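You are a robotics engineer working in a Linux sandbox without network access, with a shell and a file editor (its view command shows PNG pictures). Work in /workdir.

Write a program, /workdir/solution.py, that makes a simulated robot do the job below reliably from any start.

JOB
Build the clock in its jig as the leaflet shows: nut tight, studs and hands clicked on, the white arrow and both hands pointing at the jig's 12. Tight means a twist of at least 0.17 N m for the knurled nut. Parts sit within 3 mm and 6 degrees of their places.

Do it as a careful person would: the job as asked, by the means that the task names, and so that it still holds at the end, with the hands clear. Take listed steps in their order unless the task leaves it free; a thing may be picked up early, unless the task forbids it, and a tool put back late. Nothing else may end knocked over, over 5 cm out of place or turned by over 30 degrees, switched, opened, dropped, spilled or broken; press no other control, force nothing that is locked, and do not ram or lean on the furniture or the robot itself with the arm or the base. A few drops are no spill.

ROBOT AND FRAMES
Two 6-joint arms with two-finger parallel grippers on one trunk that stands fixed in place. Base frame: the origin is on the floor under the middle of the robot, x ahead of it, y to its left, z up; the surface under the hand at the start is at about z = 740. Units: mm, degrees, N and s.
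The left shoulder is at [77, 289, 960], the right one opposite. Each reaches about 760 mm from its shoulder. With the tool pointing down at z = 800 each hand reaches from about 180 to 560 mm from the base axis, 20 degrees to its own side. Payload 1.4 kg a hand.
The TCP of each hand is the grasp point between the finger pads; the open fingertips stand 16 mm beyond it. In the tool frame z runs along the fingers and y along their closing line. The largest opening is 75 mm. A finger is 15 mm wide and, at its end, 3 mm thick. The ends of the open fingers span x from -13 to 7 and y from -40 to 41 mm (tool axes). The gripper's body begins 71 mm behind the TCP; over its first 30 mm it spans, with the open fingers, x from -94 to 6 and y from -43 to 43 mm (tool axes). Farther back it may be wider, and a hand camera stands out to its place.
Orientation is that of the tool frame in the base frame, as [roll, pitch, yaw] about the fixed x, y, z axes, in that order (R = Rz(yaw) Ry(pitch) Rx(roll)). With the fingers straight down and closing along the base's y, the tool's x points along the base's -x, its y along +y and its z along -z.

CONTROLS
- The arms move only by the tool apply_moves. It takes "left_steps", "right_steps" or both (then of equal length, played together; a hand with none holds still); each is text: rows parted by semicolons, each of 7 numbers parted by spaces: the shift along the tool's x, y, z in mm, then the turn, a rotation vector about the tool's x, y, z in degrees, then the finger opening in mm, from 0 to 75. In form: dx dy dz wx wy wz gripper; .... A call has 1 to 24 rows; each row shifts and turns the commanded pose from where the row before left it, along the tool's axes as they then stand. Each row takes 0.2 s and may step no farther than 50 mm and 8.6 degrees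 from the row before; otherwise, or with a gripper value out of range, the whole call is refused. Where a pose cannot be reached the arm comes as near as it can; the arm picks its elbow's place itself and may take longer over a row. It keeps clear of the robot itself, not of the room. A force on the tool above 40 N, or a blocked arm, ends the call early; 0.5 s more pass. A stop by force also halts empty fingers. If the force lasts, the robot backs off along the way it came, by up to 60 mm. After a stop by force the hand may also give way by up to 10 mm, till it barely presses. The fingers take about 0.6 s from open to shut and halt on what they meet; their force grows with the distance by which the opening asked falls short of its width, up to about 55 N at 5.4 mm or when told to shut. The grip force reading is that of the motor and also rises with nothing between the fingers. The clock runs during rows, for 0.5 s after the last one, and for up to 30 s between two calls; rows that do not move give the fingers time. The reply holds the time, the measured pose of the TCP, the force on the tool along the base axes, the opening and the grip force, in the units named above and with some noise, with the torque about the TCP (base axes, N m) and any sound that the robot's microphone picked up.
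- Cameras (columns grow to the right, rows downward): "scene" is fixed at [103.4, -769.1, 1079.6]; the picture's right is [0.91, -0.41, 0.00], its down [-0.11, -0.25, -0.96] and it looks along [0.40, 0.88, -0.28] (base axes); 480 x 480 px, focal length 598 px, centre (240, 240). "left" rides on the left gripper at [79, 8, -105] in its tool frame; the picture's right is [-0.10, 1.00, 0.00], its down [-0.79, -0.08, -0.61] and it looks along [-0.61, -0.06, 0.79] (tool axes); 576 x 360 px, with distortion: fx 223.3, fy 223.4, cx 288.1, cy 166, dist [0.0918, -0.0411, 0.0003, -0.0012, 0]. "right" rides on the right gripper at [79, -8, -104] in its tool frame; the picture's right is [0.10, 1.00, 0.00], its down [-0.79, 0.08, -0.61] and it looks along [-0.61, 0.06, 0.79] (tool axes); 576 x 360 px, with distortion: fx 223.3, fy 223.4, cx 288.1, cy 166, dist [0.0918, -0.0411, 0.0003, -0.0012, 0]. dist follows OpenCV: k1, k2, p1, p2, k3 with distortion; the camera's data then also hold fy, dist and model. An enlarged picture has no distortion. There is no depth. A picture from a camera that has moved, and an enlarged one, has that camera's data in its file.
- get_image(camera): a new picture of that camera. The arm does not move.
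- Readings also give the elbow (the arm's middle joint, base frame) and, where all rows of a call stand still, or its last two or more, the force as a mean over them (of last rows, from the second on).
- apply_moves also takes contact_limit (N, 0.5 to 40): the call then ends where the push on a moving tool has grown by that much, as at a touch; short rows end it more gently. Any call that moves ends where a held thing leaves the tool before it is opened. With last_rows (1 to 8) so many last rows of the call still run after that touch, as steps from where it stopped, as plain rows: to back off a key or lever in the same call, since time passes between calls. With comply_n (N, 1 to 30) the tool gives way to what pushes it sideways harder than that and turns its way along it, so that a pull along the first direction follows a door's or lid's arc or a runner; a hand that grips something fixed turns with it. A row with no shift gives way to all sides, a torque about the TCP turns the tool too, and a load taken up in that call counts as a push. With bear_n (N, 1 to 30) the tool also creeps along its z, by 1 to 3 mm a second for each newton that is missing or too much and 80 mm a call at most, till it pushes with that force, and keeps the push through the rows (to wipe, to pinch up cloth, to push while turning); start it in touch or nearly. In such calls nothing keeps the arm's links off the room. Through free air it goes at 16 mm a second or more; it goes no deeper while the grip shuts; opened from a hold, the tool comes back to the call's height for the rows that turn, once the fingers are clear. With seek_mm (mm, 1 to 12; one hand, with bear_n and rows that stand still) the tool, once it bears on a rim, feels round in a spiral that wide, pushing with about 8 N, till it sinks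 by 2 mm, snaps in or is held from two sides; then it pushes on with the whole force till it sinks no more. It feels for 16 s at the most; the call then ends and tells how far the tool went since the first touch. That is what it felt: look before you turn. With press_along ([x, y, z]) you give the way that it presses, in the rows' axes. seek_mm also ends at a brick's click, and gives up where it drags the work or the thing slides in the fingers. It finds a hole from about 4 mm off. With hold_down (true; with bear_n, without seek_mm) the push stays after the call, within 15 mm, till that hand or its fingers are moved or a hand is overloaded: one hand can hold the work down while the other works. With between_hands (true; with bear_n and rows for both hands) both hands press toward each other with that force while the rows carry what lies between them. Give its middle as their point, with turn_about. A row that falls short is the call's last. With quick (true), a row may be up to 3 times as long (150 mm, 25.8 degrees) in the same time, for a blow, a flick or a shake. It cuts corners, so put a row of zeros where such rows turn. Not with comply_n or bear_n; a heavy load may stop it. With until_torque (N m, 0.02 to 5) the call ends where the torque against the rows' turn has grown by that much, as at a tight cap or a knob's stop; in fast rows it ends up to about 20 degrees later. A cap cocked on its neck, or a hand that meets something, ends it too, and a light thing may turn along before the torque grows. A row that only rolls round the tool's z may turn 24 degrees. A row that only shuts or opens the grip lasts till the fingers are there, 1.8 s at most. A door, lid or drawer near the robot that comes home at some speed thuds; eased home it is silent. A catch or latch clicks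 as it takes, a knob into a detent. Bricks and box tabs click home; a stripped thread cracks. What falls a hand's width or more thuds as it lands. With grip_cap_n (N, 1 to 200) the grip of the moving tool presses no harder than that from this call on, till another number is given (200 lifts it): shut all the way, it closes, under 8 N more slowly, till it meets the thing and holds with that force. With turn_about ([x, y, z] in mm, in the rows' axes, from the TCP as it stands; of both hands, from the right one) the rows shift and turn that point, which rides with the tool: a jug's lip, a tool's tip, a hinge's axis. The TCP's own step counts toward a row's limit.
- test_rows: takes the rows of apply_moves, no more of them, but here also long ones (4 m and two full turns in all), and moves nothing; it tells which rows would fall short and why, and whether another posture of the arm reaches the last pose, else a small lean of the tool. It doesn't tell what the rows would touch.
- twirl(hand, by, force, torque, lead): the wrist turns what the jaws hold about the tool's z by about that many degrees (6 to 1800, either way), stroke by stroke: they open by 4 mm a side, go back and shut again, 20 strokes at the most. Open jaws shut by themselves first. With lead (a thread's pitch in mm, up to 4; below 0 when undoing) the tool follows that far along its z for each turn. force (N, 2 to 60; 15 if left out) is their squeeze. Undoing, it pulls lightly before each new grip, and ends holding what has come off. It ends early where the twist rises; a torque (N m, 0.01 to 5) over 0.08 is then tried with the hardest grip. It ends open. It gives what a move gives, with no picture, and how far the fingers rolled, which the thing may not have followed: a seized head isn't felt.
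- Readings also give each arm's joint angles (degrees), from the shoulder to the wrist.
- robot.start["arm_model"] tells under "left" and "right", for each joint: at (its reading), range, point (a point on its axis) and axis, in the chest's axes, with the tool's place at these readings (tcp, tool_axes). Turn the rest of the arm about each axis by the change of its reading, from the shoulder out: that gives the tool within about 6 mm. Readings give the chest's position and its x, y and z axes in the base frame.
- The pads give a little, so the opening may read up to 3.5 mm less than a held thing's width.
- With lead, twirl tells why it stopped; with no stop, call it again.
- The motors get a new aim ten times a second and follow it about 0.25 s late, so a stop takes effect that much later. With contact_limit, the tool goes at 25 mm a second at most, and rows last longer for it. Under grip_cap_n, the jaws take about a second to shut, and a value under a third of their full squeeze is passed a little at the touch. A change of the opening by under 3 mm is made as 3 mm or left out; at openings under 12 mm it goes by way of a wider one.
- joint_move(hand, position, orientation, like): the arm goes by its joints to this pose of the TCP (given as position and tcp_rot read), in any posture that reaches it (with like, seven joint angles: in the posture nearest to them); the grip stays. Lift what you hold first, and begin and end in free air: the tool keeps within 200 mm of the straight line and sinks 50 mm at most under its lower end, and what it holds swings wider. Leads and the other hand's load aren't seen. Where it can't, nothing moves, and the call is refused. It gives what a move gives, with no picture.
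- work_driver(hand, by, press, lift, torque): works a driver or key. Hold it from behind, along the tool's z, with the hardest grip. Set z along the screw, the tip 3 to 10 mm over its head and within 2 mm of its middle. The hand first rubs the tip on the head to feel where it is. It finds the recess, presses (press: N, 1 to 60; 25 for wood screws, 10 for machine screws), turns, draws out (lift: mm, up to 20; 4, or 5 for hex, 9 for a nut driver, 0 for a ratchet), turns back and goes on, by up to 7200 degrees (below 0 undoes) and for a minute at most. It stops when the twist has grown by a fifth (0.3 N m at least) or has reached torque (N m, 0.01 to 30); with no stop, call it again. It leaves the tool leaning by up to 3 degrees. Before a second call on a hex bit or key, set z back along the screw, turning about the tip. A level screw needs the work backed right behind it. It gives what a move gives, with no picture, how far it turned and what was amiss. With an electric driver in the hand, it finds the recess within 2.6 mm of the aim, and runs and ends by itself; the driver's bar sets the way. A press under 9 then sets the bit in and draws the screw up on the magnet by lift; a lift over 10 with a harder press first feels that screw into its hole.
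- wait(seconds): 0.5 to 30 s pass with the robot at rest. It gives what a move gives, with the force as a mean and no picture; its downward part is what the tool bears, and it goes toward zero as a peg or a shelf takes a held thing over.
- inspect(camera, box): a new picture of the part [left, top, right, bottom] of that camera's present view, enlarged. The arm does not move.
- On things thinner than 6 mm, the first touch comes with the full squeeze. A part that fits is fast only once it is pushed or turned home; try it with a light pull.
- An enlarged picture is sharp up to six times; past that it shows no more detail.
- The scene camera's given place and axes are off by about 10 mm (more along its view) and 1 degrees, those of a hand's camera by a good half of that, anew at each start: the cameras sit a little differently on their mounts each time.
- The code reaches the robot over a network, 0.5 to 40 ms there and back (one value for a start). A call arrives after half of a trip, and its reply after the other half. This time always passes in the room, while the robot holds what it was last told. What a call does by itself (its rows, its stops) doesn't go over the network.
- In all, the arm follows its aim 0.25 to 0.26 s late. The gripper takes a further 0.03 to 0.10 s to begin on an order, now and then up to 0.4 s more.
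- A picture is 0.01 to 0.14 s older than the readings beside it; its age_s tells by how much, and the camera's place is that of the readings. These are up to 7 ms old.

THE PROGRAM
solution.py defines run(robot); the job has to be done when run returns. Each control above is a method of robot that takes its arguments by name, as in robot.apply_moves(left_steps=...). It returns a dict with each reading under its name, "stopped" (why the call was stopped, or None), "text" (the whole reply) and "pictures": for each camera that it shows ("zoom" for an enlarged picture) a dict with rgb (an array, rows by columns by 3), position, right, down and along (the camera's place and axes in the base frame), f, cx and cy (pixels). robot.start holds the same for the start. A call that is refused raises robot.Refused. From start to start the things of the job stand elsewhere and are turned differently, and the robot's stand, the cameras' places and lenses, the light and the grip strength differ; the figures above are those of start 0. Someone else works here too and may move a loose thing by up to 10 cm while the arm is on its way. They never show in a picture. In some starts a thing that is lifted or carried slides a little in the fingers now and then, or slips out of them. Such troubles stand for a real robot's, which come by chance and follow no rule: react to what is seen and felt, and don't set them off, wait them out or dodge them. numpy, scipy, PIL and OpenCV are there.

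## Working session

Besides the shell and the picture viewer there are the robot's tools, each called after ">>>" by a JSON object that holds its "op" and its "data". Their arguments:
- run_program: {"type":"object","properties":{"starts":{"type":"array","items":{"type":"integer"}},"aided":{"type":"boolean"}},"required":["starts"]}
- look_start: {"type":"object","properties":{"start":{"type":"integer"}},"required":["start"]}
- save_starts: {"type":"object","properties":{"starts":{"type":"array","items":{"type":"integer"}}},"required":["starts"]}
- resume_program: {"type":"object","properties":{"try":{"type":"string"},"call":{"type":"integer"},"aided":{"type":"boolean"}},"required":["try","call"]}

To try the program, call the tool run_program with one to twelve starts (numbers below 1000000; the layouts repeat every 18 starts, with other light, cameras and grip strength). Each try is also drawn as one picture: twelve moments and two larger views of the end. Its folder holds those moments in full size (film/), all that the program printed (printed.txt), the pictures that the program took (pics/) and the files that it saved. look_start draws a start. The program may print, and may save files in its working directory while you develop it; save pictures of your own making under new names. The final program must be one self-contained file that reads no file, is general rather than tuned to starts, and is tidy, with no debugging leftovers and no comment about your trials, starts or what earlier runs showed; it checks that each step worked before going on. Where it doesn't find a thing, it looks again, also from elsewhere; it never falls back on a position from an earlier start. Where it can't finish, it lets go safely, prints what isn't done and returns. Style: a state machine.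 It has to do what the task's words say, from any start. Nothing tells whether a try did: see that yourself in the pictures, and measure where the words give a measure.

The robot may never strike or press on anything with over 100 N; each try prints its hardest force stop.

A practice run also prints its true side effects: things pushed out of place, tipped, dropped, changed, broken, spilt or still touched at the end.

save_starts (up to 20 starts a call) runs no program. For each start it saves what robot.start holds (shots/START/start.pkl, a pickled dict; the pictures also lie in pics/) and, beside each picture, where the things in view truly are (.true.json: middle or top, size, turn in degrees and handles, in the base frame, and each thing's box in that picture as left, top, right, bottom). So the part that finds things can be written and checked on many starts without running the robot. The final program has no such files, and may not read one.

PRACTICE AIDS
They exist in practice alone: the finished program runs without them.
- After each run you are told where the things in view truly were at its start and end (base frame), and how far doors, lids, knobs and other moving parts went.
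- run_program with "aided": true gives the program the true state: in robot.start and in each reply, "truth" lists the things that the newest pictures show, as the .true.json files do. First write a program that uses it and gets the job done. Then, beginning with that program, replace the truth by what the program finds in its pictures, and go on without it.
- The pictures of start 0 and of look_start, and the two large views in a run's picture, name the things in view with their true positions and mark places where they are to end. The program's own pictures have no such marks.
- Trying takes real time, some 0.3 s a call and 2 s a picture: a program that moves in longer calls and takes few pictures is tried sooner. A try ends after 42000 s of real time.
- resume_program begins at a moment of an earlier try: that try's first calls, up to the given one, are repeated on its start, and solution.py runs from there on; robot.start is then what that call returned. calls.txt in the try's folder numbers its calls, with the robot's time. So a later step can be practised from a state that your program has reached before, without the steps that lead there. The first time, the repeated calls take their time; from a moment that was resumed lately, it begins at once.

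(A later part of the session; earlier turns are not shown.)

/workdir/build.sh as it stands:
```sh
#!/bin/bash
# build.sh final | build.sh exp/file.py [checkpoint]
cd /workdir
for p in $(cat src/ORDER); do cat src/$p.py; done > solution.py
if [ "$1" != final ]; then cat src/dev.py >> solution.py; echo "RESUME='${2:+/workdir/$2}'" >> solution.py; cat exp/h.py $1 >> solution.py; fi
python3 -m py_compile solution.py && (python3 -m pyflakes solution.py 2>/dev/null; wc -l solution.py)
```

```bash
cd /workdir && cat src/plan.py src/grip.py
```

```text
# ---------------------------------------------------------------- grasps and routes

# Where a part can be left: on a flat top, or else in a hole or on the shaft of its base.
Rest = collections.namedtuple('Rest', 'pose base')
Grasp = collections.namedtuple('Grasp', 'arm rest pose')
HOVER, POISE = 35.0, 22.0       # heights over a grasp: where the tool arrives, and where it takes aim


def pinch(point, heading, tilt):
    """The tool's pose when its fingertips reach down to the point."""
    pose = shift(*point) @ pointing(heading, tilt) @ shift(-np.interp(tilt, [-33, 0, 50], [-4, 1.5, 7]), 0, -16)
    return raised(pose, point[2] - lowest(pose, TIP))


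def over(pose, height=HOVER):
    """The tool's pose that high over this one; next to the trunk it also lies farther out, along the pads."""
    out = (np.array([1, 0, 0]) - pose[:3, 1] * pose[0, 1]) * np.interp(pose[0, 3], [190, 230], [1, 0])
    return shift(*height * UP + out * np.interp(height, [0, POISE, HOVER], [0, 11, 45])) @ pose


def rise(arm, pose):
    """Takes the tool up from this pose till it hovers over it."""
    arm.send([arm.solve(over(pose, height)) + arm.bias for height in np.linspace(0, HOVER, 7)[1:]])


def cheapest_chain(source, target, cost, goals, allowed):
    """A* over the edges from node 0 to a goal; the costly test of an edge is made only when it is used."""
    to_go = np.full(max(source.max(), target.max(), *goals) + 1, np.inf)
    to_go[goals] = 0
    for _ in range(10):
        np.minimum.at(to_go, source, cost + to_go[target])
    queue, done = [(0, 0, 0, [])], set()
    while queue:
        _, spent, node, chain = heapq.heappop(queue)
        if node not in done and (not chain or allowed(chain[-1])):
            if node in goals:
                return chain
            done.add(node)
            for edge in np.flatnonzero(source == node):
                if to_go[target[edge]] < np.inf:
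                    total = spent + cost[edge]
                    heapq.heappush(queue, (total + 1.02 * to_go[target[edge]], total, target[edge], chain + [edge]))
    return []


class Planner:
    """Plans how a part gets to a seat: which arm takes it how, and where it is laid down for a new grasp."""

    TWISTS, TILTS = np.mgrid[0:360:10, -40:61:5].reshape(2, -1)
    PINCHES = np.array([pinch((0, 0, 0), *way) for way in zip(TWISTS, TILTS)])
    DODGES = [(0, 2), (2.5, 0), (-2.5, 0), (2.5, 2), (-2.5, 2)]     # along the pads and up, where room is short
    CORNERS = [(x, y * b, z, 1) for x, y, z in ((7, 35, -36), (110, 26, -98), (-95, 43, -46)) for b in BOTH]

    def __init__(self, cell):
        self.cell, self.mishaps = cell, []

    def clearings(self, part):
        """A few flat, empty places between the things on the table."""
        cell = self.cell
        corners = np.vstack([apply(thing.pose, thing.shape.corners) for thing in (cell.tray, cell.jig, cell.stand)])
        bounds = ConvexHull(corners[:, :2]).equations
        grid = np.mgrid[260:560:15, -330:480:15, 0:1].reshape(3, -1).T.astype(float)
        around = np.vstack([circle(share * (0.5 * part.shape.radius + 21), 0, corners=16) for share in (0.3, 0.65, 1)])
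        points = (grid[:, None] + around).reshape(-1, 3)
        heights = cell.support(points)
        points[:, 2] = heights + 4
        empty = (points[:, :2] @ bounds[:, :2].T + bounds[:, 2]).max(axis=1) < 0
        for thing in cell.things:
            if thing is not part and (thing is cell.leaflet or isinstance(thing, Part)):
                near = apart(points.T, at(thing.pose)) < 2 * thing.shape.radius + 15
                empty[near] &= thing.distance(points[near]) > 15
        heights, chosen = heights.reshape(len(grid), -1), []
        grid[:, 2] = heights[:, 0]
        flat = (np.ptp(heights, axis=1) < 1) & (grid[:, 2] < TABLE + BOARD_TOP + 1)
        for spot in sorted(grid[flat & empty.reshape(len(grid), -1).all(axis=1)], key=lambda s: apart(s, (370, 20))):
            if len(chosen) < 6 and all(apart(spot, other) > 75 for other in chosen):
                chosen.append(spot)
        return chosen

    def relays(self, part):
        kind, tray, rests = part.kind, self.cell.tray, []
        stances = [rz(yaw) @ shift(-kind.shape.middle[0]) for yaw in range(0, 360, 30 if kind.pointed else 360)]
        if kind in STUDS:
            others = [thing for thing in self.cell.things if isinstance(thing, Part) and thing is not part]
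            rests = [Rest(tray.pose @ hole, tray) for hole in RACK_HOLES
                     if all(apart(at(tray.pose @ hole), other.middle()) > 25 for other in others)]
            stances = [shift(z=kind.width / 2) @ rz(yaw) @ ry(90) for yaw in range(0, 360, 30)]
        return rests + [Rest(shift(*spot) @ stance, None) for spot in self.clearings(part) for stance in stances]

    def options(self, kind, arm, rest):
        """The grasps of this arm that reach the rest, as rows of twist, tilt against the part, hold and cost."""
        yaw, lean = kind.stance(rest.pose)
        poses = shift(*apply(rest.pose, [0, 0, kind.low])) @ rz(yaw) @ self.PINCHES
        joints = arm.solve_roughly(poses)
        space = np.minimum(room(joints), room(arm.solve_roughly(raised(poses, HOVER + kind.entry / 2))) + 2)
        tilts = wrap(self.TILTS + np.where(self.TWISTS == 180, -lean, lean))
        askew = (self.TWISTS % 180 > 0) & (lean % 180 > 0)
        cost = np.interp(self.TILTS, [-40, -25, -10, 10, 25, 35, 45, 60], [4.5, 2, 1.3, 1, 1.2, 1.6, 2.3, 4.8])
        cost += np.maximum(14 - space, 0) / 8 + (joints[:, 4] / 70) ** 2 + (joints[:, 5] / 250) ** 2
        cost += np.max([np.maximum(16 - TRUNK.distance(poses[:, :3] @ corner), 0) for corner in self.CORNERS], 0) / 3
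        cost += askew * (0.5 + (self.TWISTS % 90 > 0))
        if kind in HANDS:                   # a finger should neither hide the blade nor stand over it
            cost += np.interp(np.abs(wrap(self.TWISTS)), [0, 10, 50, 90, 120, 160], [0.1, 1.5, 1.5, 0.5, 0.9, 0])
        for mishap in self.mishaps:
            if apart(at(mishap), at(rest.pose)) < 35:
                cost += 1.5 * np.exp(-np.square(poses - mishap)[:, :3, :3].sum(axis=(1, 2)) / 0.3)
        if kind.low < 0:                    # slanted fingers hold a thin ring by their corners alone
            cost += np.maximum(self.TILTS - 20, 0) / 6
        if rest.base:                       # a low camera hardly sees where the hole is
            cost += np.maximum(self.TILTS - 35, 0) / 4
        holds = (36 * (arm is self.cell.right) + (askew | kind.pointed) * self.TWISTS // 10) * 72 + tilts // 5 % 72
        return np.c_[self.TWISTS, tilts, holds, cost][space > 2.5]

    def tool_pose(self, kind, rest, twist, tilt):
        yaw, lean = kind.stance(rest.pose)
        floor = lowest(rest.pose, kind.shape.corners)
        if kind.low < 0 and not rest.base:  # a ring on a narrow block is taken deeper
            floor -= 8 * (np.median(self.cell.support(at(rest.pose) + circle(16, 0))) < floor - 5)
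        over_blade = kind in HANDS and 30 < twist % 180 < 150
        low = kind.low + 1.3 * over_blade + (lean == 90) * (-1 if abs(tilt) > 40 else 0.5)
        pose = rest.pose @ pinch((0, 0, low), twist, tilt)
        if lean == 180 or (lean and (twist % 180 or abs(tilt) > 80)):
            own_tilt = wrap(tilt + (lean if twist == 180 else -lean))
            pose = pinch(apply(rest.pose, kind.middle + UP), yaw + twist, own_tilt)
        sunk = floor - lowest(pose, TIP)
        return raised(pose, sunk) if sunk > 0 or lean >= 90 or (lean and twist % 180) else pose

    def roomy(self, part, grasp):
        kind = part.kind
        stations = [(2.5, kind.opening), (HOVER, kind.opening), (2.5, kind.width), (4.5, kind.opening + 4),
                    (15, kind.opening)]
        if lowest(grasp.pose, TIP) < lowest(grasp.rest.pose, kind.body) - 1.5:
            stations.append((-2.5, kind.width - 2))     # the fingers must not pinch what the part lies on
        return all(self.cell.free(grasp.arm, over(grasp.pose, height), gap, 0.5, [part]) for height, gap in stations)

    def route(self, part, goals, cramped=False):
        """The grasps that bring the part to one of the goals: by turns one takes it and one leaves it."""
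        kind, arms = part.kind, self.cell.arms
        rests = [Rest(part.pose, None)] + goals + self.relays(part)
        tables = {(r, a): self.options(kind, arm, rest) for r, rest in enumerate(rests) for a, arm in enumerate(arms)}
        table = np.vstack([np.c_[np.tile(key, (len(rows), 1)), rows] for key, rows in tables.items()])
        (places, sides, twists, tilts, holds), costs = table[:, :5].astype(int).T, table[:, 5]
        options = np.arange(len(table))
        edges = [(places, len(rests) + holds, costs, options)]
        for slack in range(-20, 21, 5) if len(kind.leans) > 1 else (0, 10):  # at a relay it may be let go aslant
            fits = places > (len(goals) if slack else 0)
            slanted = holds - holds % 72 + (holds + slack // 5) % 72
            edges.append([row[fits] for row in (len(rests) + slanted, places, costs + (slack / 10) ** 2, options)])
        source, target, cost, option = map(np.concatenate, zip(*edges))

        @functools.lru_cache(maxsize=None)
        def grasp(i):
            rest = rests[places[i]]
            pose = self.tool_pose(kind, rest, twists[i], tilts[i])
            for along, up in self.DODGES if cramped and not places[i] else [(0, 0)]:
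                found = Grasp(arms[sides[i]], rest, shift(*along * np.cross(pose[:3, 1], UP) + up * UP) @ pose)
                if self.roomy(part, found):
                    return found
            return None

        chain = cheapest_chain(source, target, cost, list(range(1, len(goals) + 1)), lambda edge: grasp(option[edge]))
        return [grasp(option[edge]) for edge in chain] if chain or cramped else self.route(part, goals, True)


# ---------------------------------------------------------------- taking and leaving a part

SIDES = (0, 60, -60)         # from where a part is looked for that does not show


class Lost(Trouble):
    """The part is no longer between the fingers."""


class Grip:
    """One arm's hold on one part, from picking it up to letting it go."""

    def __init__(self, cell, part, grasp):
        self.cell, self.arm, self.part, self.kind = cell, grasp.arm, part, part.kind
        self.planned = self.taken = self.held = inverse(grasp.pose) @ grasp.rest.pose
        self.askew, self.snaps, self.place = abs(self.planned[1, 2]) > 0.1, cell.snaps(), None

    def snapped(self):
        return self.cell.snaps() > self.snaps

    def look(self, guess, radius, spread, slide, turns=(SAME,)):
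        """Finds the part near the guess; spread and turns go by its z and by the fingers' closing line as y."""
        twist = rz(bearing((inverse(guess) @ self.arm.pose())[:, 1]) - 90)
        shape = squashed_gasket(self.arm.gap, twist) if self.kind is GASKETS else self.kind.shape
        view = self.cell.look(self.arm, shape, guess, radius + 6, self.part)
        guesses = [guess @ twist @ turn @ inverse(twist) for turn in turns]
        return locate(view, shape, guesses, radius, spread, 3, slide, guess @ twist)

    def holding(self, give=4):
        return -give - 4 * self.askew < self.arm.gap - self.kind.width < 2 + 6 * self.askew

    def watch(self, radius=6):
        """Sees how the part sits between the fingers."""
        arm, kind = self.arm, self.kind
        if not self.holding():
            raise Lost(f'the {kind.name} is not between the fingers')
        guess = arm.pose() @ (self.taken if radius > 3 else self.held)
        spread = [2, 0.4, 2, 0.5, 3, 8 if kind.pointed else 0.1]
        yaws = (0, -5, 5, -10, 10, -15, 15) if kind.pointed else (0,)
        match = self.look(guess, radius, spread, arm.camera(), map(rz, yaws))
        if radius > 3 and match.score < 0.55 and not kind.pointed:
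            swung = self.look(guess, radius, spread, arm.camera(), map(ry, range(-90, 91, 10)))
            match = swung if swung.score > match.score + 0.15 else match
        if match.score > 0.4 * kind.plain and match.seen > 0.15:
            self.held = inverse(arm.pose()) @ match.pose
        self.part.pose = arm.pose() @ self.held

    def follow(self, pose, radius):
        """Sees where the part lies now, and shifts the pose of the tool along with it."""
        match = self.look(self.part.pose, radius, [radius / 2, radius / 2, 1.3, 0.3, 0.3, 1], SAME)
        if match.seen < 0.3:
            return pose
        if match.score < 0.4 * self.kind.plain or match.weakest < 0.15:
            raise Trouble(f'the {self.kind.name} has moved')
        moved = shift(*at(match.pose) - at(self.part.pose))
        self.part.pose = moved @ self.part.pose
        return moved @ pose

    def pick(self):
        arm, part, kind = self.arm, self.part, self.kind
        pose = part.pose @ inverse(self.planned)
        to_floor = abs(lowest(pose, TIP) - lowest(part.pose, kind.shape.corners)) < 1
        if to_floor and kind.low > 0 and apart(at(arm.arc_over(pose, 6)), at(pose)) > 4.5:
            pose, to_floor = raised(pose, 1), False
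        arm.set_opening(kind.opening)
        self.cell.go(arm, over(pose))
        arm.reach(over(pose, POISE), tries=1)
        pose = self.follow(pose, 8)
        for _ in range(3):
            arm.reach(arm.arc_over(pose, 6 * to_floor), 1.5, 3 if to_floor else 1.5, 6)
            before, pose = pose, self.follow(pose, 4)
            if np.linalg.norm(at(pose) - at(before)) < 2:
                break
        if to_floor:
            arm.lower(pose[2, 3] - 3)
        arm.shut(kind.squeeze)
        if not self.holding(2.4 if kind in STUDS else 4):
            raise Lost(f'the fingers missed the {kind.name}')
        self.held = self.taken = shift(*(at(inverse(arm.pose()) @ part.pose) - at(self.planned)) * [1, 0, 1]) @ self.planned
        arm.load = part
        rise(arm, pose)
        part.pose = arm.pose() @ self.held

    def placing(self, grasp, place):
        """The tool's pose that puts the part, as it is now held, to this place: upright if the arm allows."""
        swing = to_step(self.planned @ inverse(self.held))
        for share in (1, 0.75) if self.kind.pointed and grasp.rest.base else (1, 0.6, 0.3, 0):
            if grasp.rest.base and abs(swing[4]) > 25:
                break
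            pose = grasp.pose @ from_step(share * swing)
            pose = shift(*apply(place, self.kind.foot) - apply(pose @ self.held, self.kind.foot)) @ pose
            sunk = lowest(place, self.kind.body) - min(lowest(pose @ self.held, self.kind.body), lowest(pose, TIP))
            pose = raised(pose, 0 if grasp.rest.base else sunk)
            if share == 0 or all(self.cell.free(self.arm, raised(pose, height), self.arm.gap, 0)
                                 for height in (2.5, self.kind.entry + 12)):
                return pose
        raise Trouble(f'the {self.kind.name} has turned too far between the fingers')

    def lay(self, grasp):
        """Sets the part down on a flat top."""
        self.cell.go(self.arm, over(grasp.pose))
        self.watch()
        pose = self.placing(grasp, grasp.rest.pose)
        self.arm.reach(self.arm.arc_over(pose, 8), 2, 3, 2)
        self.arm.lower(pose[2, 3] - 2)

    def work_in(self, goal):
        """Wiggles the part down as far as it goes, unless it stands on the tip of the shaft; tells whether it is on."""
        arm, kind, before = self.arm, self.kind, np.inf
        height = arm.pose()[2, 3] - goal[2, 3]
        if kind.slides and height > kind.entry - 2.5:
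            return False
        while height < before - 2.5:
            before = height
            arm.settle(raised(goal, max(height - 8, -3)), swings=6)
            if arm.pose()[2, 3] - goal[2, 3] > max(before - 2.5, kind.home - 1.5):
                arm.stir(raised(goal, before - 1), 3, 3)
            height = arm.pose()[2, 3] - goal[2, 3]
            if kind.slides and apart(at(arm.pose()), at(goal)) > 6:
                return False
            if height < kind.home:
                return True
        return kind.slides and height < kind.entry - 5

    def seen_against(self, base):
        """The held part's pose as seen against the place that it was aimed at."""
        self.watch(2)
        return inverse(self.cell.refit(self.arm, base) @ self.place) @ self.part.pose

    def feel_in(self, goal, base):
        """Stirs a part that has landed near its hole or pin; tells whether it is then seen to be on."""
        arm, kind = self.arm, self.kind
        stirs, side = (1, 2.5) if kind in STUDS else (4, 1.2)
        for left in range(stirs, -1, -1):
            seen = self.seen_against(base)
            off = np.hypot(*apply(seen, kind.foot)[:2])
            if self.snapped() or off < min(4.5, 2 * (kind.home - seen[2, 3])):
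                return self.snapped() or not kind.pointed or abs(yaw_of(seen)) < 2.5
            if off > (5 if kind in STUDS or seen[2, 3] < kind.entry - 6 else 2.3) or not left:
                return False
            arm.stir(raised(goal, max(arm.pose()[2, 3] - goal[2, 3], 3)), 2.7, side)

    def play(self, face):
        """How far the tip of the shaft is seen to lean off the middle of the face."""
        guess = face @ shift(z=PLATE_TOP - POST_TOP - 1)
        view = self.cell.look(self.arm, SPINDLE, guess, 0, self.cell.face.mounted[0])
        match = locate(view, SPINDLE, [guess], 2.5, [1, 1, 0.5, 0.1, 0.1, 0.1])
        return shift(*at(inverse(guess) @ match.pose)[:2]) if match.score > 0.5 and match.seen > 0.15 else SAME

    def land(self, grasp, goal, place):
        """Takes aim from above the last goal and lowers the part onto its place; returns the new goal."""
        arm, kind, lead = self.arm, self.kind, 4 * self.kind.slides
        arm.reach(raised(goal, kind.entry + 11 + 3 * (kind in HANDS)), tries=1)
        self.watch()
        frame = self.cell.refit(arm, grasp.rest.base)
        self.place = self.play(frame) @ place if kind in HANDS else place
        goal = self.placing(grasp, frame @ self.place)
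        arm.reach(arm.arc_over(raised(goal, kind.entry - lead), 7 + lead), 0.8, 3, 2)
        arm.lower(goal[2, 3] + kind.entry - (3 if kind is MOVEMENTS else 5 if kind in HANDS else 7))
        return goal

    def take_off(self, goal):
        pose = self.arm.pose()
        self.arm.glide(raised(pose, max(goal[2, 3] + self.kind.entry - pose[2, 3], 0) + 8), 5)

    def touch_off(self, grasp, goal, place):
        """Stands a stud on its peg beside the hole; returns the hole's place as the camera would judge it."""
        base = grasp.rest.base
        goal = self.land(grasp, goal, shift(*-7 * unit(at(place)[:2])) @ place)
        excess = np.clip(self.seen_against(base)[2, 3] + self.kind.foot[2], -6, 6)
        ray = unit(at(self.part.pose) - at(self.arm.camera())) @ base.pose[:3, :3]
        doubt = ray * ray[2] + 0.2 * UP
        self.take_off(goal)
        return shift(*doubt * excess / doubt[2]) @ place

    def insert(self, grasp):
        """Brings the part into its hole or onto the shaft, by eye and then by feel."""
        kind, base = self.kind, grasp.rest.base
        goal, place = grasp.pose, inverse(base.pose) @ grasp.rest.pose
        self.cell.go(self.arm, raised(goal, kind.entry + 25))
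        doubtful = kind in STUDS and (self.part.balked or goal[2, 0] > 0.4)     # the camera looks along the peg
        for attempt, nearer in enumerate((0, 1.5, -1.5, 0, 3, -3, 1.5, -1.5, 0)[:3 if doubtful else None]):
            if kind in STUDS and attempt == (0 if doubtful else 3):
                place = self.touch_off(grasp, goal, place)
            aside = nearer * kind.slides * unit((inverse(base.pose) @ goal)[:2, 0])
            goal = self.land(grasp, goal, shift(*aside) @ place)
            if self.feel_in(goal, base) if kind.snaps else self.work_in(goal):
                return goal
            self.take_off(goal)
        raise Trouble(f'the {kind.name} does not find its place on the {base.name}')

    def press(self, goal, most):
        """Pushes ever harder till the part is heard to snap, or slides away."""
        for force in range(7, most + 1, 4):
            if not self.snapped() and (force == 7 or apart(at(self.arm.pose()), at(goal)) < 5.5):
                self.arm.settle(goal, (0, 0, -force), 3)
        self.arm.glide(goal)

    def release(self):
        arm = self.arm
        arm.relax()
        if arm.load:
            self.part.pose, arm.load = arm.pose() @ self.held, None
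        arm.set_opening(self.kind.opening)

    def let_go(self):
        self.release()
        rise(self.arm, self.arm.pose())

    def put_down(self):
        """Lets go; a part that was lifted has then come down on what lies below it."""
        part, lifted = self.part, self.arm.load
        self.let_go()
        fall = lowest(part.pose, part.shape.corners) - self.cell.support([part.middle()])[0]
        if lifted and fall > 0:
            part.pose = raised(part.pose, -fall)

    def press_again(self, base, place):
        """Takes hold of a part that is at its place on the base, and presses it home."""
        arm, hold = self.arm, place @ inverse(self.planned)
        arm.set_opening(self.kind.opening)
        self.cell.go(arm, over(base.pose @ hold))
        arm.reach(over(base.pose @ hold, POISE), tries=1)
        goal = self.cell.refit(arm, base) @ hold
        arm.reach(raised(goal, 2))
        arm.shut(self.kind.squeeze)
        if self.holding(2.4):
            self.press(goal, 31)
        self.let_go()

    def unhook(self, goal):
        """Lifts a ring that hangs on the shoulder of the thread and lets it slide down anew."""
        arm, shoulder = self.arm, raised(goal, self.kind.entry + THREAD_TOP - PIN_TOP)
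        arm.reach(raised(shoulder, -5))
        arm.set_opening(0, grip_cap_n=self.kind.squeeze)
        found = self.holding()
        if found:
            arm.settle(raised(shoulder, 6))
        self.let_go()
        return found


class Fitter:
    """Brings loose parts to their seats, one grasp at a time, and looks at the outcome of each."""

    def __init__(self, cell):
        self.cell, self.finder, self.planner = cell, Finder(cell), Planner(cell)

    def loose(self, kind):
        return [part for part in self.finder.parts(kind) if not part.seated]

    def check_tray(self):
        cell, middle = self.cell, apply(self.cell.tray.pose, TRAY.middle)
        cell.face_toward(cell.nearer(middle), middle, 330)
        cell.refit(cell.nearer(middle), cell.tray, 15)

    def look_for(self, kind, near, most=30):
        count = len(self.loose(kind))
        self.finder.search([kind], near, lambda: len(self.loose(kind)) > count, most)

    def misfit(self, arm, part, base, place, turns=()):
        """How the part lies against its place on the base, as a step; None if no side shows it there."""
        guess = self.cell.refit(arm, base) @ place
        view = self.cell.look(arm, part.shape, guess, 12, part)
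        axes = shift(*at(guess)) @ rz(bearing(at(guess) - at(view.eye)))
        spread = [1.5, 1.5, 2, 1.5, 1.5, 4] if part.kind.pointed else [0.1, 0.7, 2, 0.1, 0.1, 4]
        match = best_of(fit(view, part.shape, raised(guess, height) @ rz(yaw), spread, belief=raised(axes, height))
                        for height in (0, 2, -2, 4) for yaw in ((0, -5, 5) if part.kind.pointed else (0,)))
        if match.score > 0.4 * part.kind.plain:
            return to_step(inverse(guess) @ match.pose)
        if not turns:
            return None
        self.cell.face_toward(arm, at(guess), 230, turns[0], 10)
        return self.misfit(arm, part, base, place, turns[1:])

    def agreed_misfit(self, arm, part, base, place):
        """The misfit on which two sides agree, as a stud that stands beside its hole looks right from one."""
        steps = []
        for turn in reversed(SIDES):
            self.cell.face_toward(arm, at(base.pose @ place), 230, turn, 10)
            if (step := self.misfit(arm, part, base, place)) is not None:
                for other in steps:
                    if np.linalg.norm((step - other)[:3]) < 3.5:
                        return (step + other) / 2
                steps.append(step)
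        return None

    def slide_home(self, grip, base, place, goal):
        """Frees a part that hangs on the shaft; tells whether it is seen to be home."""
        for _ in range(7):
            if grip.kind.is_home(self.misfit(grip.arm, grip.part, base, place)):
                return True
            if not (grip.kind.slides and grip.unhook(goal)):
                break
        return grip.kind.is_home(self.misfit(grip.arm, grip.part, base, place, SIDES))

    def snap_home(self, grip, base, place, grasp):
        """Presses a part again till it is heard to snap, a stud from other sides too; tells whether it is home."""
        part = grip.part
        for attempt in range(4):
            if grip.snapped():
                return True
            where = grasp.arm, part, base, place
            step = self.agreed_misfit(*where) if part.kind in STUDS else self.misfit(*where, SIDES)
            if step is None or attempt == 3:
                break
            part.pose = base.pose @ place
            grasp = self.press_home(part, base, None if attempt and part.kind in STUDS else grasp) or grasp
        return part.kind.is_home(step)

    def press_home(self, part, base, grasp=None):
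        """Presses once more on a part in its seat, with this grasp or else a new one, which it returns."""
        for grasp in [grasp] if grasp else self.planner.route(part, [Rest(part.pose, base)])[-1:]:
            self.planner.mishaps.append(grasp.pose)
            Grip(self.cell, part, grasp).press_again(base, inverse(base.pose) @ part.pose)
        return grasp

    def seat(self, grip, leave):
        """Puts the held part into its seat, lets go, and makes sure that it is home."""
        part, base = grip.part, leave.rest.base
        place = inverse(base.pose) @ leave.rest.pose
        try:
            goal = grip.insert(leave)
        except Trouble:
            if grip.holding() or not part.kind.slides or apart(at(grip.arm.pose()), at(leave.pose)) > 25:
                raise
            goal = leave.pose       # a ring that slips out here may have dropped onto the shaft
        if part.kind.snaps:
            grip.press(goal, 23)
        grip.put_down()
        if self.snap_home(grip, base, place, leave) if part.kind.snaps else self.slide_home(grip, base, place, goal):
            part.pose, part.seated, part.score = base.pose @ place, True, 1.0
            base.mounted.append(part)
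        part.balked = not part.seated

    def transfer(self, part, take, leave):
        """One grasp: takes the part from where it lies and leaves it at the next rest."""
        grip = Grip(self.cell, part, take)
        try:
            grip.pick()
            if leave.rest.base is None:
                grip.lay(leave)
            elif leave.rest.base is self.cell.tray:
                grip.insert(leave)
                take.arm.set_opening(0, grip_cap_n=3)   # from a hard squeeze the stud might spring out of the hole
            else:
                return self.seat(grip, leave)
        except Trouble as trouble:
            print(f'Trying again: {trouble}.')
            self.planner.mishaps += [take.pose, leave.pose] if take.arm.load else [take.pose]
            if take.arm.load and grip.holding():
                rise(take.arm, take.arm.pose())
                grip.lay(take)
            if isinstance(trouble, Displaced):
                raise
        grip.put_down()

    def choose(self, kind, near):
        """The most promising loose part of this kind."""
        if not self.loose(kind):
            self.look_for(kind, near)
        if not self.loose(kind):
            raise Trouble(f'no loose {kind.name} is to be seen')
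        return max(self.loose(kind), key=lambda part: part.score - lean_of(part.pose) / 300)

    def next_grasp(self, part, goals):
        """Plans the next grasp, and looks closely whether the part lies as the plan takes it to."""
        for _ in range(3):
            route, expected = self.planner.route(part, goals), part.pose
            if len(route) > 2:      # a stray part may lie where this one is to be laid down
                self.finder.search_missing(at(route[1].rest.pose), 1)
            if not self.finder.examine(route[0].arm if route else self.cell.nearer(part.middle()), part):
                self.planner.mishaps += [grasp.pose for grasp in route[:1]]
                return []
            if alike(part.kind, part.pose, expected):
                break
        return self.planner.route(part, goals)[:2]

    def install(self, kind, base, places):
        """Seats one part of this kind at one of the places on the base, and returns it."""
        part = self.choose(kind, at(self.cell.tray.pose))
        for _ in range(14):
            grasps = self.next_grasp(part, [Rest(base.pose @ place, base) for place in places])
            if grasps:
                self.transfer(part, *grasps)
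                if part.seated:
                    return part
            else:
                part.score -= 0.5
                if part not in self.cell.things:
                    self.check_tray()
                    self.look_for(kind, part.middle(), 3)
                part = self.choose(kind, part.middle())
        raise Trouble(f'no grasp brings the {kind.name} to its place')


def alike(kind, pose, other):
    """Whether two sightings of a part agree on how it lies."""
    return np.abs(pose - other)[:3, [0, 2] if kind.pointed else [2]].max() < 0.3
```

```bash
cd /workdir && ./build.sh final && cat src/job.py src/cell.py
```

```text
2397 solution.py


# ---------------------------------------------------------------- the state machine

class State(enum.Enum):
    """The steps in the leaflet's order; each value says what is undone as long as the step is."""
    SURVEY = 'the table is not surveyed'
    PARTS = 'the parts are not found'
    MOVEMENT = 'the movement is not in its nest'
    GASKET = 'the gasket is not on the shaft'
    FACE = 'the face is not on the shaft'
    ARROW = "the arrow does not point at the jig's 12"
    WASHER = 'the washer is not on the shaft'
    NUT = 'the nut is not on the thread'
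    TIGHTEN = 'the nut is not tight'
    QUARTER_STUDS = 'not all quarter studs are clicked on'
    HOUR_STUDS = 'not all hour studs are clicked on'
    HOUR_HAND = 'the hour hand is not clicked on'
    MINUTE_HAND = 'the minute hand is not clicked on'
    CHECK = 'the finished clock has not passed its check'
    DONE = None


class Job:
    """Runs each state till it has seen that its step worked; after trouble it recovers and tries again."""

    TRIES = 5

    def __init__(self, robot):
        self.robot, self.cell = robot, Cell(robot)
        self.fitter = Fitter(self.cell)
        self.state, self.seated = State.SURVEY, {}

    def run(self):
        order, failures = list(State), collections.Counter()
        while self.state is not State.DONE and failures[self.state] < self.TRIES:
            try:
                if failures[self.state]:
                    self.recover()
                getattr(self, self.state.name.lower())()
                self.state = order[order.index(self.state) + 1]
            except (Trouble, self.robot.Refused) as trouble:
                print(f'{self.state.name}: {trouble}.')
                failures[self.state] += 1
        self.withdraw()
        undone = [state.value for state in order[order.index(self.state):-1]]
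        print(f"Not done: {'; '.join(undone)}." if undone else 'The clock is built.')

    def withdraw(self):
        """Lets go of whatever the hands hold and takes them clear of the work."""
        for arm in sorted(self.cell.arms, key=lambda arm: arm.pose()[2, 3]):
            try:
                arm.anchor()
                arm.load = None
                arm.set_opening(arm.gap + 12)
                rise(arm, arm.pose())
                self.cell.park(arm)
            except (Trouble, self.robot.Refused) as trouble:
                print(f'While withdrawing: {trouble}.')

    def recover(self):
        """Clears the hands and finds everything anew."""
        cell = self.cell
        self.withdraw()
        if self.state is not State.SURVEY:
            for arm, thing in ((cell.right, cell.tray), (cell.left, cell.jig)):
                thing.move(level(discover(cell, arm, thing.name, at(thing.pose), thing)[1].pose, TABLE))
            view_face(cell, cell.left)
            cell.things = [thing for thing in cell.things if not isinstance(thing, Part) or thing.seated]
            self.parts()

    def mount(self, kind, base, height):
        if kind not in self.seated:
            place = rz(yaw_of(self.cell.jig.pose) - yaw_of(base.pose)) @ shift(z=height)
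            self.seated[kind] = self.fitter.install(kind, base, [place])

    def mount_studs(self, kind, hours):
        face = self.cell.face
        while empty := [hour for hour in hours if hour not in self.seated]:
            part = self.fitter.install(kind, face, [FACE_HOLES[hour] for hour in empty])
            self.seated[min(empty, key=lambda hour: apart(at(face.pose @ FACE_HOLES[hour]), at(part.pose)))] = part
        self.make_fast()

    def clicked_parts(self):
        """The studs and hands on the clock, each with how it is seen to lie against its seat."""
        cell = self.cell
        steps = {part: None for part in cell.face.mounted if part.kind.snaps}
        for turn in SIDES:
            if unseen := [part for part, step in steps.items() if step is None]:
                cell.face_toward(cell.left, at(cell.face.pose), 260, turn, 10)
            for part in unseen:
                steps[part] = self.fitter.misfit(cell.left, part, cell.face, inverse(cell.face.pose) @ part.pose)
        return steps.items()

    def make_fast(self):
        """If a part has been heard to pop loose, presses the parts home again, the highest first."""
        face = self.cell.face

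        def loose():
            return sum(part.kind.snaps for part in face.mounted) > self.cell.snaps()

        if loose():
            heights = {part: step[2] for part, step in self.clicked_parts() if step is not None}
            for part in sorted(heights, key=heights.get, reverse=True):
                if loose():
                    self.fitter.press_home(part, face)

    def face_in_jig(self):
        """The step from the face's place in the jig to where it is seen."""
        cell = self.cell
        face = view_face(cell, cell.left)
        jig = cell.refit(cell.left, cell.jig, 20, range(-12, 13, 3))
        cell.face.move(level(face, cell.face.pose[2, 3]))
        return to_step(inverse(raised(jig, POST_TOP)) @ face)

    def survey(self):
        survey(self.cell)

    def parts(self):
        for _ in range(3):
            self.fitter.finder.search_missing(apply(self.cell.tray.pose, [160, -180, 0]), 8)

    def movement(self):
        self.mount(MOVEMENTS, self.cell.jig, PLATE_TOP)

    def gasket(self):
        self.mount(GASKETS, self.seated[MOVEMENTS], CASE_TOP)

    def face(self):
        cell, movement = self.cell, self.seated[MOVEMENTS]
        if apart(at(view_face(cell, cell.left)), at(cell.jig.pose)) > 8:
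            FaceCarrier(cell, movement).transfer()
        step = self.face_in_jig()
        if np.abs(step[:3]).max() > 7 or lean_of(from_step(step)) > 2:
            raise Trouble('the face does not lie on the posts')
        cell.face.pose = level(cell.face.pose, TABLE + POST_TOP)
        movement.move(shift(*(at(cell.face.pose) - at(movement.pose))[:2]) @ movement.pose)
        cell.jig.mounted, cell.face.mounted = [cell.face], [movement]

    def arrow(self):
        """Leaves the arrow a little short of the 12, as the nut draws the face along."""
        for _ in range(10):
            short = yaw_of(from_step(self.face_in_jig())) - 1
            if abs(short) < 1.3:
                return
            nudge_face(self.cell, -np.clip(1.1 * short + np.sign(short), -60, 60))
        if abs(self.face_in_jig()[5]) > 5:
            raise Trouble('the face does not turn to the 12')

    def washer(self):
        self.mount(WASHERS, self.cell.face, FACE_TOP)

    def nut(self):
        self.mount(NUTS, self.cell.face, FACE_TOP + 8)

    def tighten(self):
        for _ in range(10):
            driver = NutDriver(self.cell, self.seated[NUTS])
            if driver.screw():
                step = self.fitter.misfit(driver.arm, driver.nut, self.cell.face, NUT_SEAT)
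                if step is None or step[2] < 2:
                    return
            self.arrow()
        raise Trouble('the nut does not get tight')

    def quarter_studs(self):
        self.mount_studs(QUARTER_STUDS, range(0, 12, 3))

    def hour_studs(self):
        self.mount_studs(HOUR_STUDS, [hour for hour in range(12) if hour % 3])

    def hour_hand(self):
        self.mount(HOUR_HANDS, self.cell.face, 19)
        self.make_fast()

    def minute_hand(self):
        self.mount(MINUTE_HANDS, self.cell.face, 28)
        self.make_fast()

    def check(self):
        turn = self.face_in_jig()[5]
        if abs(turn) > 6:
            raise Trouble(State.ARROW.value)
        for part, step in self.clicked_parts():
            if step is None:
                raise Trouble(f'one {part.name} is not seen in its place')
            if part.kind.pointed and abs(turn + yaw_of(inverse(self.cell.face.pose) @ part.pose) + step[5]) > 6:
                raise Trouble(f'the {part.name} does not point at the 12')


def run(robot):
    Job(robot).run()


# ---------------------------------------------------------------- the table and what stands on it

CARRY = TABLE + 105         # above everything that stands on the table

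Landmark = collections.namedtuple('Landmark', 'shape height yaws')
LANDMARKS = {
    'tray': Landmark(TRAY, 0, range(-44, 45, 4)),
    'jig': Landmark(JIG, 0, range(0, 360, 6)),
    'face': Landmark(FACE, STAND_TOP, range(0, 30, 5)),
    'stand': Landmark(STAND, 0, range(-90, 90, 4)),
    'leaflet': Landmark(LEAFLET, 0, range(-24, 25, 3)),
}


class Displaced(Trouble):
    """A big thing is not where it was last seen."""


class Thing:
    """Something on the table, where it was last seen, and what is mounted on it."""

    def __init__(self, name, shape, pose):
        self.name, self.shape, self.pose, self.mounted = name, shape, pose, []
        self.score = 1.0        # how well it was made out

    def move(self, pose):
        for thing in self.mounted:
            thing.move(pose @ inverse(self.pose) @ thing.pose)
        self.pose = pose

    def distance(self, points):
        return self.shape.distance(apply(inverse(self.pose), points))

    def studs(self):
        return [thing for thing in self.mounted if thing.shape in (QUARTER_STUD, HOUR_STUD)]

    def figure(self):
        """Its shape together with the studs on it, as they hide its holes."""
        studs = [(round(stud.shape.corners[0, 0]), *at(inverse(self.pose) @ stud.pose)[:2].round(1))
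                 for stud in self.studs()]
        return studded_face(*studs) if studs else self.shape


class Cell:
    """Both arms and the things between which they move."""

    def __init__(self, robot):
        self.left, self.right = self.arms = [Arm(robot, side) for side in ('left', 'right')]
        self.calibration = Calibration(self.arms)
        self.things = []
        self.tray = self.jig = self.face = self.stand = self.leaflet = None

    def snaps(self):
        return sum(arm.snaps for arm in self.arms)

    def nearer(self, point):
        return self.left if point[1] > 20 else self.right

    def support(self, points):
        """The height of the top on which a loose part would lie at each point."""
        heights = np.full(len(points), TABLE)
        for thing in (self.tray, self.jig, self.face, self.stand, *self.jig.mounted):
            local = apply(inverse(thing.pose), points)
            for solid in (solid for solid in thing.shape.solids if solid not in SHAFT):
                local[:, 2] = top = solid.corners[-1, 2]
                heights = np.maximum(heights, (solid.distance(local) < 0.01) * (thing.pose[2, 3] + top))
        return heights

    def clearance(self, shape, pose, but=()):
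        """The least distance between this shape and anything else."""
        points = apply(pose, shape.cloud)
        least = points[:, 2].min() - TABLE
        for thing in self.things:
            near = np.linalg.norm(points - apply(thing.pose, thing.shape.middle), axis=1) < thing.shape.radius + 30
            if near.any() and thing not in but:
                inside = shape.distance(apply(inverse(pose) @ thing.pose, thing.shape.cloud)).min()
                least = min(least, min(inside, thing.distance(points[near]).min()) - 15 * (thing is self.leaflet))
        return least

    def clear(self, arm, joints, gap, margin, but=()):
        """Whether the arm at these joints has that much room round the gripper."""
        return (arm.trunk_room(joints, gap) > 7 and arm.outward * joints[0] > -72
                and self.clearance(gripper(round(gap)), arm.pose(joints), [*but, arm.load]) >= margin
                and self.clearance(WRIST, arm.true_foot() @ links(joints + arm.errors[:6])[3]) >= 12)

    def free(self, arm, pose, gap, margin, but=()):
        joints = arm.solve(pose)
        return room(joints) >= 0 and self.clear(arm, joints, gap, margin, but)

    def take_to(self, arm, pose, floor=CARRY):
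        for tuck in (0, 0.3, 0.6, 1):
            path = arm.way(pose, floor, tuck)
            if all(self.clear(arm, joints, arm.gap, 8) for joints in path[1:-2]):
                break
        arm.travel(self.lowered(arm, path) if arm.load else path)

    def lowered(self, arm, path):
        """The path brought down near what lies below it, so that a part that slips out does not fall far."""
        held, poses = inverse(arm.pose()) @ arm.load.pose, [arm.pose(joints) for joints in path]

        def roomy(pose):
            return self.free(arm, pose, arm.gap, 30) and self.clearance(arm.load.shape, pose @ held, [arm.load]) >= 25

        drops = np.array([10 * len(list(itertools.takewhile(roomy, (raised(pose, -d) for d in range(10, 121, 10)))))
                          for pose in poses])
        drops = np.min([drops, np.roll(drops, 1), np.roll(drops, -1)], axis=0)
        return path[:1] + [arm.solve(raised(pose, -drop)) for pose, drop in zip(poses, drops)][1:-2] + path[-2:]

    def park(self, arm):
        rest = shift(230, 470 * arm.outward, 990) @ pointing(45 * arm.outward, 0)
        if np.linalg.norm(at(arm.pose()) - at(rest)) > 60:
            self.take_to(arm, rest, CARRY + 20)

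    def go(self, arm, pose, floor=CARRY):
        """Takes this arm to the pose, once the other one is out of its way."""
        self.park(self.right if arm is self.left else self.left)
        self.take_to(arm, pose, floor)

    def viewpoint(self, arm, point, distance, turn=0, tilt=0, roll=0):
        """A pose in which the camera faces the point, as nearly as it can from the given side."""
        straight, nearer = bearing(point - at(arm.foot)), np.array([[max(point[0] - 80, 148), *point[1:]]])
        ranges = range(-120, 121, 15), range(-55, 51, 5), range((distance - 210) // 40 * -40, 241, 40)
        changes = sorted(itertools.product(*ranges), key=lambda by: abs(by[0]) / 2 + abs(by[1]) + max(by[2] / 4, -by[2]))
        for more_turn, more_tilt, farther in changes:
            axes = pointing(straight + turn + more_turn, tilt + more_tilt) @ rx(roll)
            pose = shift(*point) @ axes @ shift(*(np.array([0.4, 0, -0.92]) * (distance + farther) - at(arm.mount)))
            if (pose[2, 3] > CARRY and room(arm.solve_roughly(pose)) > 0
                    and not TRUNK.hides(nearer, at(pose @ arm.mount)).any() and self.free(arm, pose, OPEN, 20)):
                return pose
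        raise Trouble(f'the {arm.side} camera has no view of {np.round(point)}')

    def face_toward(self, arm, point, *side):
        arm.opening = OPEN
        self.go(arm, self.viewpoint(arm, point, *side))

    def look(self, arm, shape, pose, margin, but=None):
        """A picture of this shape's place that knows which other things stand in front of it."""
        view = arm.look(apply(pose, shape.middle), 2 * (shape.radius + margin))
        others = [thing for thing in self.things if not but or thing not in (but, *but.studs())]
        for thing in others + [Thing('trunk', TRUNK, shift(8))]:
            local = inverse(thing.pose)
            points, eye = apply(local @ pose, shape.cloud), apply(local, at(view.eye))
            view.screens += [(solid, thing.pose) for solid in thing.shape.solids if solid.hides(points, eye, 0.6).any()]
        return view

    def refit(self, arm, thing, radius=8, yaws=(0,)):
        """Where a big thing stands as this arm sees it now, which cancels what is left of its errors."""
        if thing.shape is MOVEMENT:     # it has little play in its nest, whose edges look much like its own
            place = inverse(self.jig.pose) @ thing.pose
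            guess = self.refit(arm, self.jig) @ place
            view = self.look(arm, MOVEMENT, guess, 10, thing)
            return locate(view, MOVEMENT, [guess], 3, [1, 1, 0.1, 0.05, 0.05, 2]).pose
        for _ in range(2):
            view = self.look(arm, thing.shape, thing.pose, radius - 0.1 * thing.shape.radius, thing)
            match = locate(view, thing.figure(), [thing.pose @ rz(yaw) for yaw in yaws], radius, [4, 4, 3, 1, 1, 2], 2)
            if match.score > 0.42 and match.seen > 0.2:
                thing.move(level(match.pose, thing.pose[2, 3]))
                return match.pose
        raise Displaced(f'the {thing.name} is not where it was')


# ---------------------------------------------------------------- survey

def sight_fingers(cell, arm):
    """Finds how the camera sits on its mount from a picture of the open fingers."""
    arm.opening = OPEN
    for x, y in ((330, 330), (380, 150), (300, 430)):
        cell.go(arm, shift(x, y * arm.outward, CARRY + 50) @ pointing(0, 0))
        view = arm.look(apply(arm.pose(), [7, 0, 0]), 85, masked=False)
        guesses = [shift(*view.eye[:3, 2] * depth) @ view.tool for depth in range(-27, 28, 3)]
        match = locate(view, OPEN_FINGERS, guesses, 20, ERROR_SPREAD[6:12], slide=view.eye)
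        if match.score > 0.7:
            return cell.calibration.add(view, None, match)
    raise Trouble(f'the {arm.side} camera does not make out its fingers')


def discover(cell, arm, name, near, but=None):
    """Looks over the table, from one place after another, till the landmark shows."""
    shape, height, yaws = LANDMARKS[name]
    wide = shape in (LEAFLET, STAND)
    spread = [20, 20, 3, 0.5, 0.5, 5] if wide else [20, 20, 15, 4, 4, 5]
    for x, y, turn in ((0, 0, 0), (-60, -130, 20), (-60, 130, -20), (90, 0, 50), (0, -300, 0), (0, 300, 0)):
        spot = shift(near[0] + x, near[1] + y, TABLE + height)
        cell.face_toward(arm, at(spot), 430, turn, 20 * (shape is LEAFLET))
        view = cell.look(arm, shape, spot, 1000, but)
        match = locate(view, shape, [spot @ rz(yaw) for yaw in yaws], 200, spread, 10)
        view = cell.look(arm, shape, match.pose, 10, but)
        match = best_of(fit(view, shape, match.pose @ rz(yaw), spread, (12, 10, 8, 6, 4, 3, 2, 2))
                        for yaw in range(0, 360, 90 if shape is JIG else 360))
        if match.score > (0.45 if shape is LEAFLET else 0.55) and match.seen > (0.28 if wide or but else 0.6):
            return view, match
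    raise Trouble(f'the {name} is nowhere to be seen')


def add_landmark(cell, arm, name, near):
    view, match = discover(cell, arm, name, near)
    thing = Thing(name, LANDMARKS[name].shape, level(match.pose, TABLE + LANDMARKS[name].height))
    cell.things.append(thing)
    if thing.shape not in (LEAFLET, STAND):
        cell.calibration.add(view, thing, match)
    return thing


def sight(cell, arm, thing, *sides):
    """More pictures of a landmark, to calibrate the arm by; each side is distance, turn, tilt and roll."""
    for side in sides:
        middle = apply(thing.pose, thing.shape.middle / 2)
        cell.face_toward(arm, middle, *side)
        view = arm.look(middle, 250)
        match = locate(view, thing.shape, [thing.pose @ rz(yaw) for yaw in (0, -4, -2, 2, 4)], 45, [10, 10, 10, 3, 3, 3])
        match = fit(view, thing.shape, match.pose, [10, 10, 10, 3, 3, 3])
        if match.score > 0.55 and match.seen > 0.5:
            cell.calibration.add(view, thing, match)


def survey(cell):
    """Finds the landmarks, working outward from the jig, and calibrates both arms on them."""
    left, right = cell.arms
    cell.things, cell.calibration = [], Calibration(cell.arms)
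    for arm in cell.arms:
        arm.anchor()
    sight_fingers(cell, left)
    cell.jig = add_landmark(cell, left, 'jig', at(left.foot) + [440, -110, 0])
    sight(cell, left, cell.jig, (330, 40, 10))
    cell.face = add_landmark(cell, left, 'face', at(cell.jig.pose) + [-40, 320, 0])
    cell.leaflet = add_landmark(cell, left, 'leaflet', at(cell.jig.pose) + [200, 0, 0])
    sight(cell, left, cell.face, (230, 80, 0, 10), (280, -30, -15, -10), (220, -70, 25))
    sight(cell, left, cell.jig, (230, -90, 5, 10), (220, -20, 30, -10), (300, 10, -15), (230, 90, 15))
    cell.tray = add_landmark(cell, left, 'tray', at(cell.jig.pose) + [-100, -280, 0])
    sight(cell, left, cell.tray, (240, 60, 10), (240, -50, 20))
    cell.stand = add_landmark(cell, left, 'stand', at(cell.face.pose))
    sight_fingers(cell, right)
    view, match = discover(cell, right, 'tray', at(cell.tray.pose), cell.tray)
    cell.calibration.add(view, cell.tray, match)
    sight(cell, right, cell.tray, (300, 50, 10), (230, 100, 5, 10), (260, 20, -20, -10), (220, -30, 25), (230, -95, 10))
    sight(cell, right, cell.jig, (260, -40, 20), (260, 40, 20))
    for arm in cell.arms:
        if cell.calibration.agreeing(arm) < 6:
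            raise Trouble(f'the pictures of the {arm.side} camera do not agree')
```

```bash
cd /workdir && grep -nE "PRINT|Traceback" runs/085_start137/log.txt; ls runs/085_start137 | head -50; cat lg.sh; cat exp/t1.py; cat exp/ck.py
```

```text
464: 785  1272 PRINT Trying again: the quarter stud has turned too far between the fingers.
508:1020  1492 PRINT QUARTER_STUDS: no loose quarter stud is to be seen.
610:1810  2049 PRINT QUARTER_STUDS: no grasp brings the quarter stud to its place.
713:2792  2664 PRINT QUARTER_STUDS: no grasp brings the quarter stud to its place.
716:2800  2679 PRINT Not done: not all quarter studs are clicked on; not all hour studs are clicked on; the hour hand is not clicked on; the minute hand is not clicked on; the finished clock has not passed its check.
calls.txt
ck_0.pkl
ck_1042.pkl
ck_1183.pkl
ck_1832.pkl
ck_2064.pkl
ck_253.pkl
ck_302.pkl
ck_361.pkl
ck_405.pkl
ck_454.pkl
ck_509.pkl
ck_538.pkl
ck_580.pkl
ck_670.pkl
ck_701.pkl
ck_735.pkl
ck_885.pkl
ck_90.pkl
film
film.png
log.txt
o
pics
printed.txt
solution.py
views.pkl
#!/bin/bash
# lg.sh RUN_startN [from] [to] [exclude]  : compact log between two call numbers
cd /workdir; awk -v a=${2:-0} -v b=${3:-99999} '($1+0>=a && $1+0<=b) || $1+0==0' runs/$1/log.txt | sed -e 's/  */ /g' -e 's/\[ /[/g' -e 's/ \]/]/g' -e 's/^ *\([0-9]*\) [0-9]* /\1 /' | grep -vE "${4:-zzzz}" | cut -c1-${W:-170}
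exec(open('/workdir/exp/ck.py').read())
import re
cases=[]
for f in sorted(glob.glob('/workdir/runs/0[678]?_start*/log.txt')):
    ck=None; seen_=set()
    for l in open(f):
        if '== checkpoint' in l: ck=l.split()[0]
        m=re.search(r'LEG (\w+ stud) l\d+ (\w)@\[ *(\d+)\. +(-?\d+)\.',l)
        if m and int(m[3])<205 and ck not in seen_:
            seen_.add(ck); cases.append((f.split('/')[-2],ck,int(m[3]),int(m[4]),re.sub(' +',' ',l[l.find('LEG'):].strip())[:60]))
for run,ck,x,y,l in cases:
    if run[:3] not in('070','072','073','081'): continue
    try: job=load(f'{run}/ck_{ck}')
    except Exception as e: print(run,'cannot load',e); continue
    cell=job.cell; P=job.fitter.planner
    parts=[p for k in STUDS for p in job.fitter.loose(k)]
    part=min(parts,key=lambda p:apart(p.middle(),(x,y)))
    if apart(part.middle(),(x,y))>15: continue
    goals=[Rest(cell.face.pose@FACE_HOLES[h],cell.face) for h in range(12) if h not in job.seated and (h%3>0)==(part.kind is HOUR_STUDS)]
    print(run,l)
    for slope in (0,0.5,1.3):
        def over(pose,height=HOVER):
            out=np.array([1,0,0])-pose[:3,1]*pose[0,1]
            return shift(*height*(UP+out*np.interp(pose[0,3],[190,230],[slope,0])))@pose
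        r=P.route(part,goals)
        if r:
            g=r[0]; a=g.arm
            print('   ',slope,G(g),len(r),'trunk',[round(a.trunk_room(a.solve(over(g.pose,h)),part.kind.opening)) for h in (0,10,22,35)],'clear',[round(cell.clearance(gripper(round(part.kind.opening)),over(g.pose,h),[part])) for h in (2.5,8,15,22,28,35)])
        else: print('   ',slope,'none')
# offline: load a checkpoint with the current sources
exec(open('/workdir/exp/lib3.py').read())
class _R:
    class Refused(Exception): pass
def load(path):
    class U(pickle.Unpickler):
        def persistent_load(s,k): return _R if k=='robot' else globals()[k]
    return U(open('/workdir/runs/'+path+'.pkl','rb')).load()
def G(g):
    t=np.degrees(np.arcsin(np.clip(-g.pose[2,0],-1,1)))
    return '%s@%s h%.0f t%.0f %s'%(g.arm.side[0],at(g.rest.pose).round(),bearing(-g.pose[:,0]),t,g.rest.base.name if g.rest.base else '')
def picture(run,n):
    import json
    d=json.load(open('/workdir/runs/%s/pics/%03d_zoom.json'%(run,n))); d['rgb']=cv2.imread('/workdir/runs/%s/pics/%03d_zoom.png'%(run,n))[:,:,::-1].copy(); return d
def view_of(arm,run,n,gap=75):
    d=picture(run,n); arm.joints=joints_for(inverse(arm.foot)@camera_pose(d)@inverse(arm.mount)); v=View(arm,d); v.rgb=d['rgb']; v.call=n
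    v.cover(gripper(gap),v.tool,2+v.focal/300); return v
```

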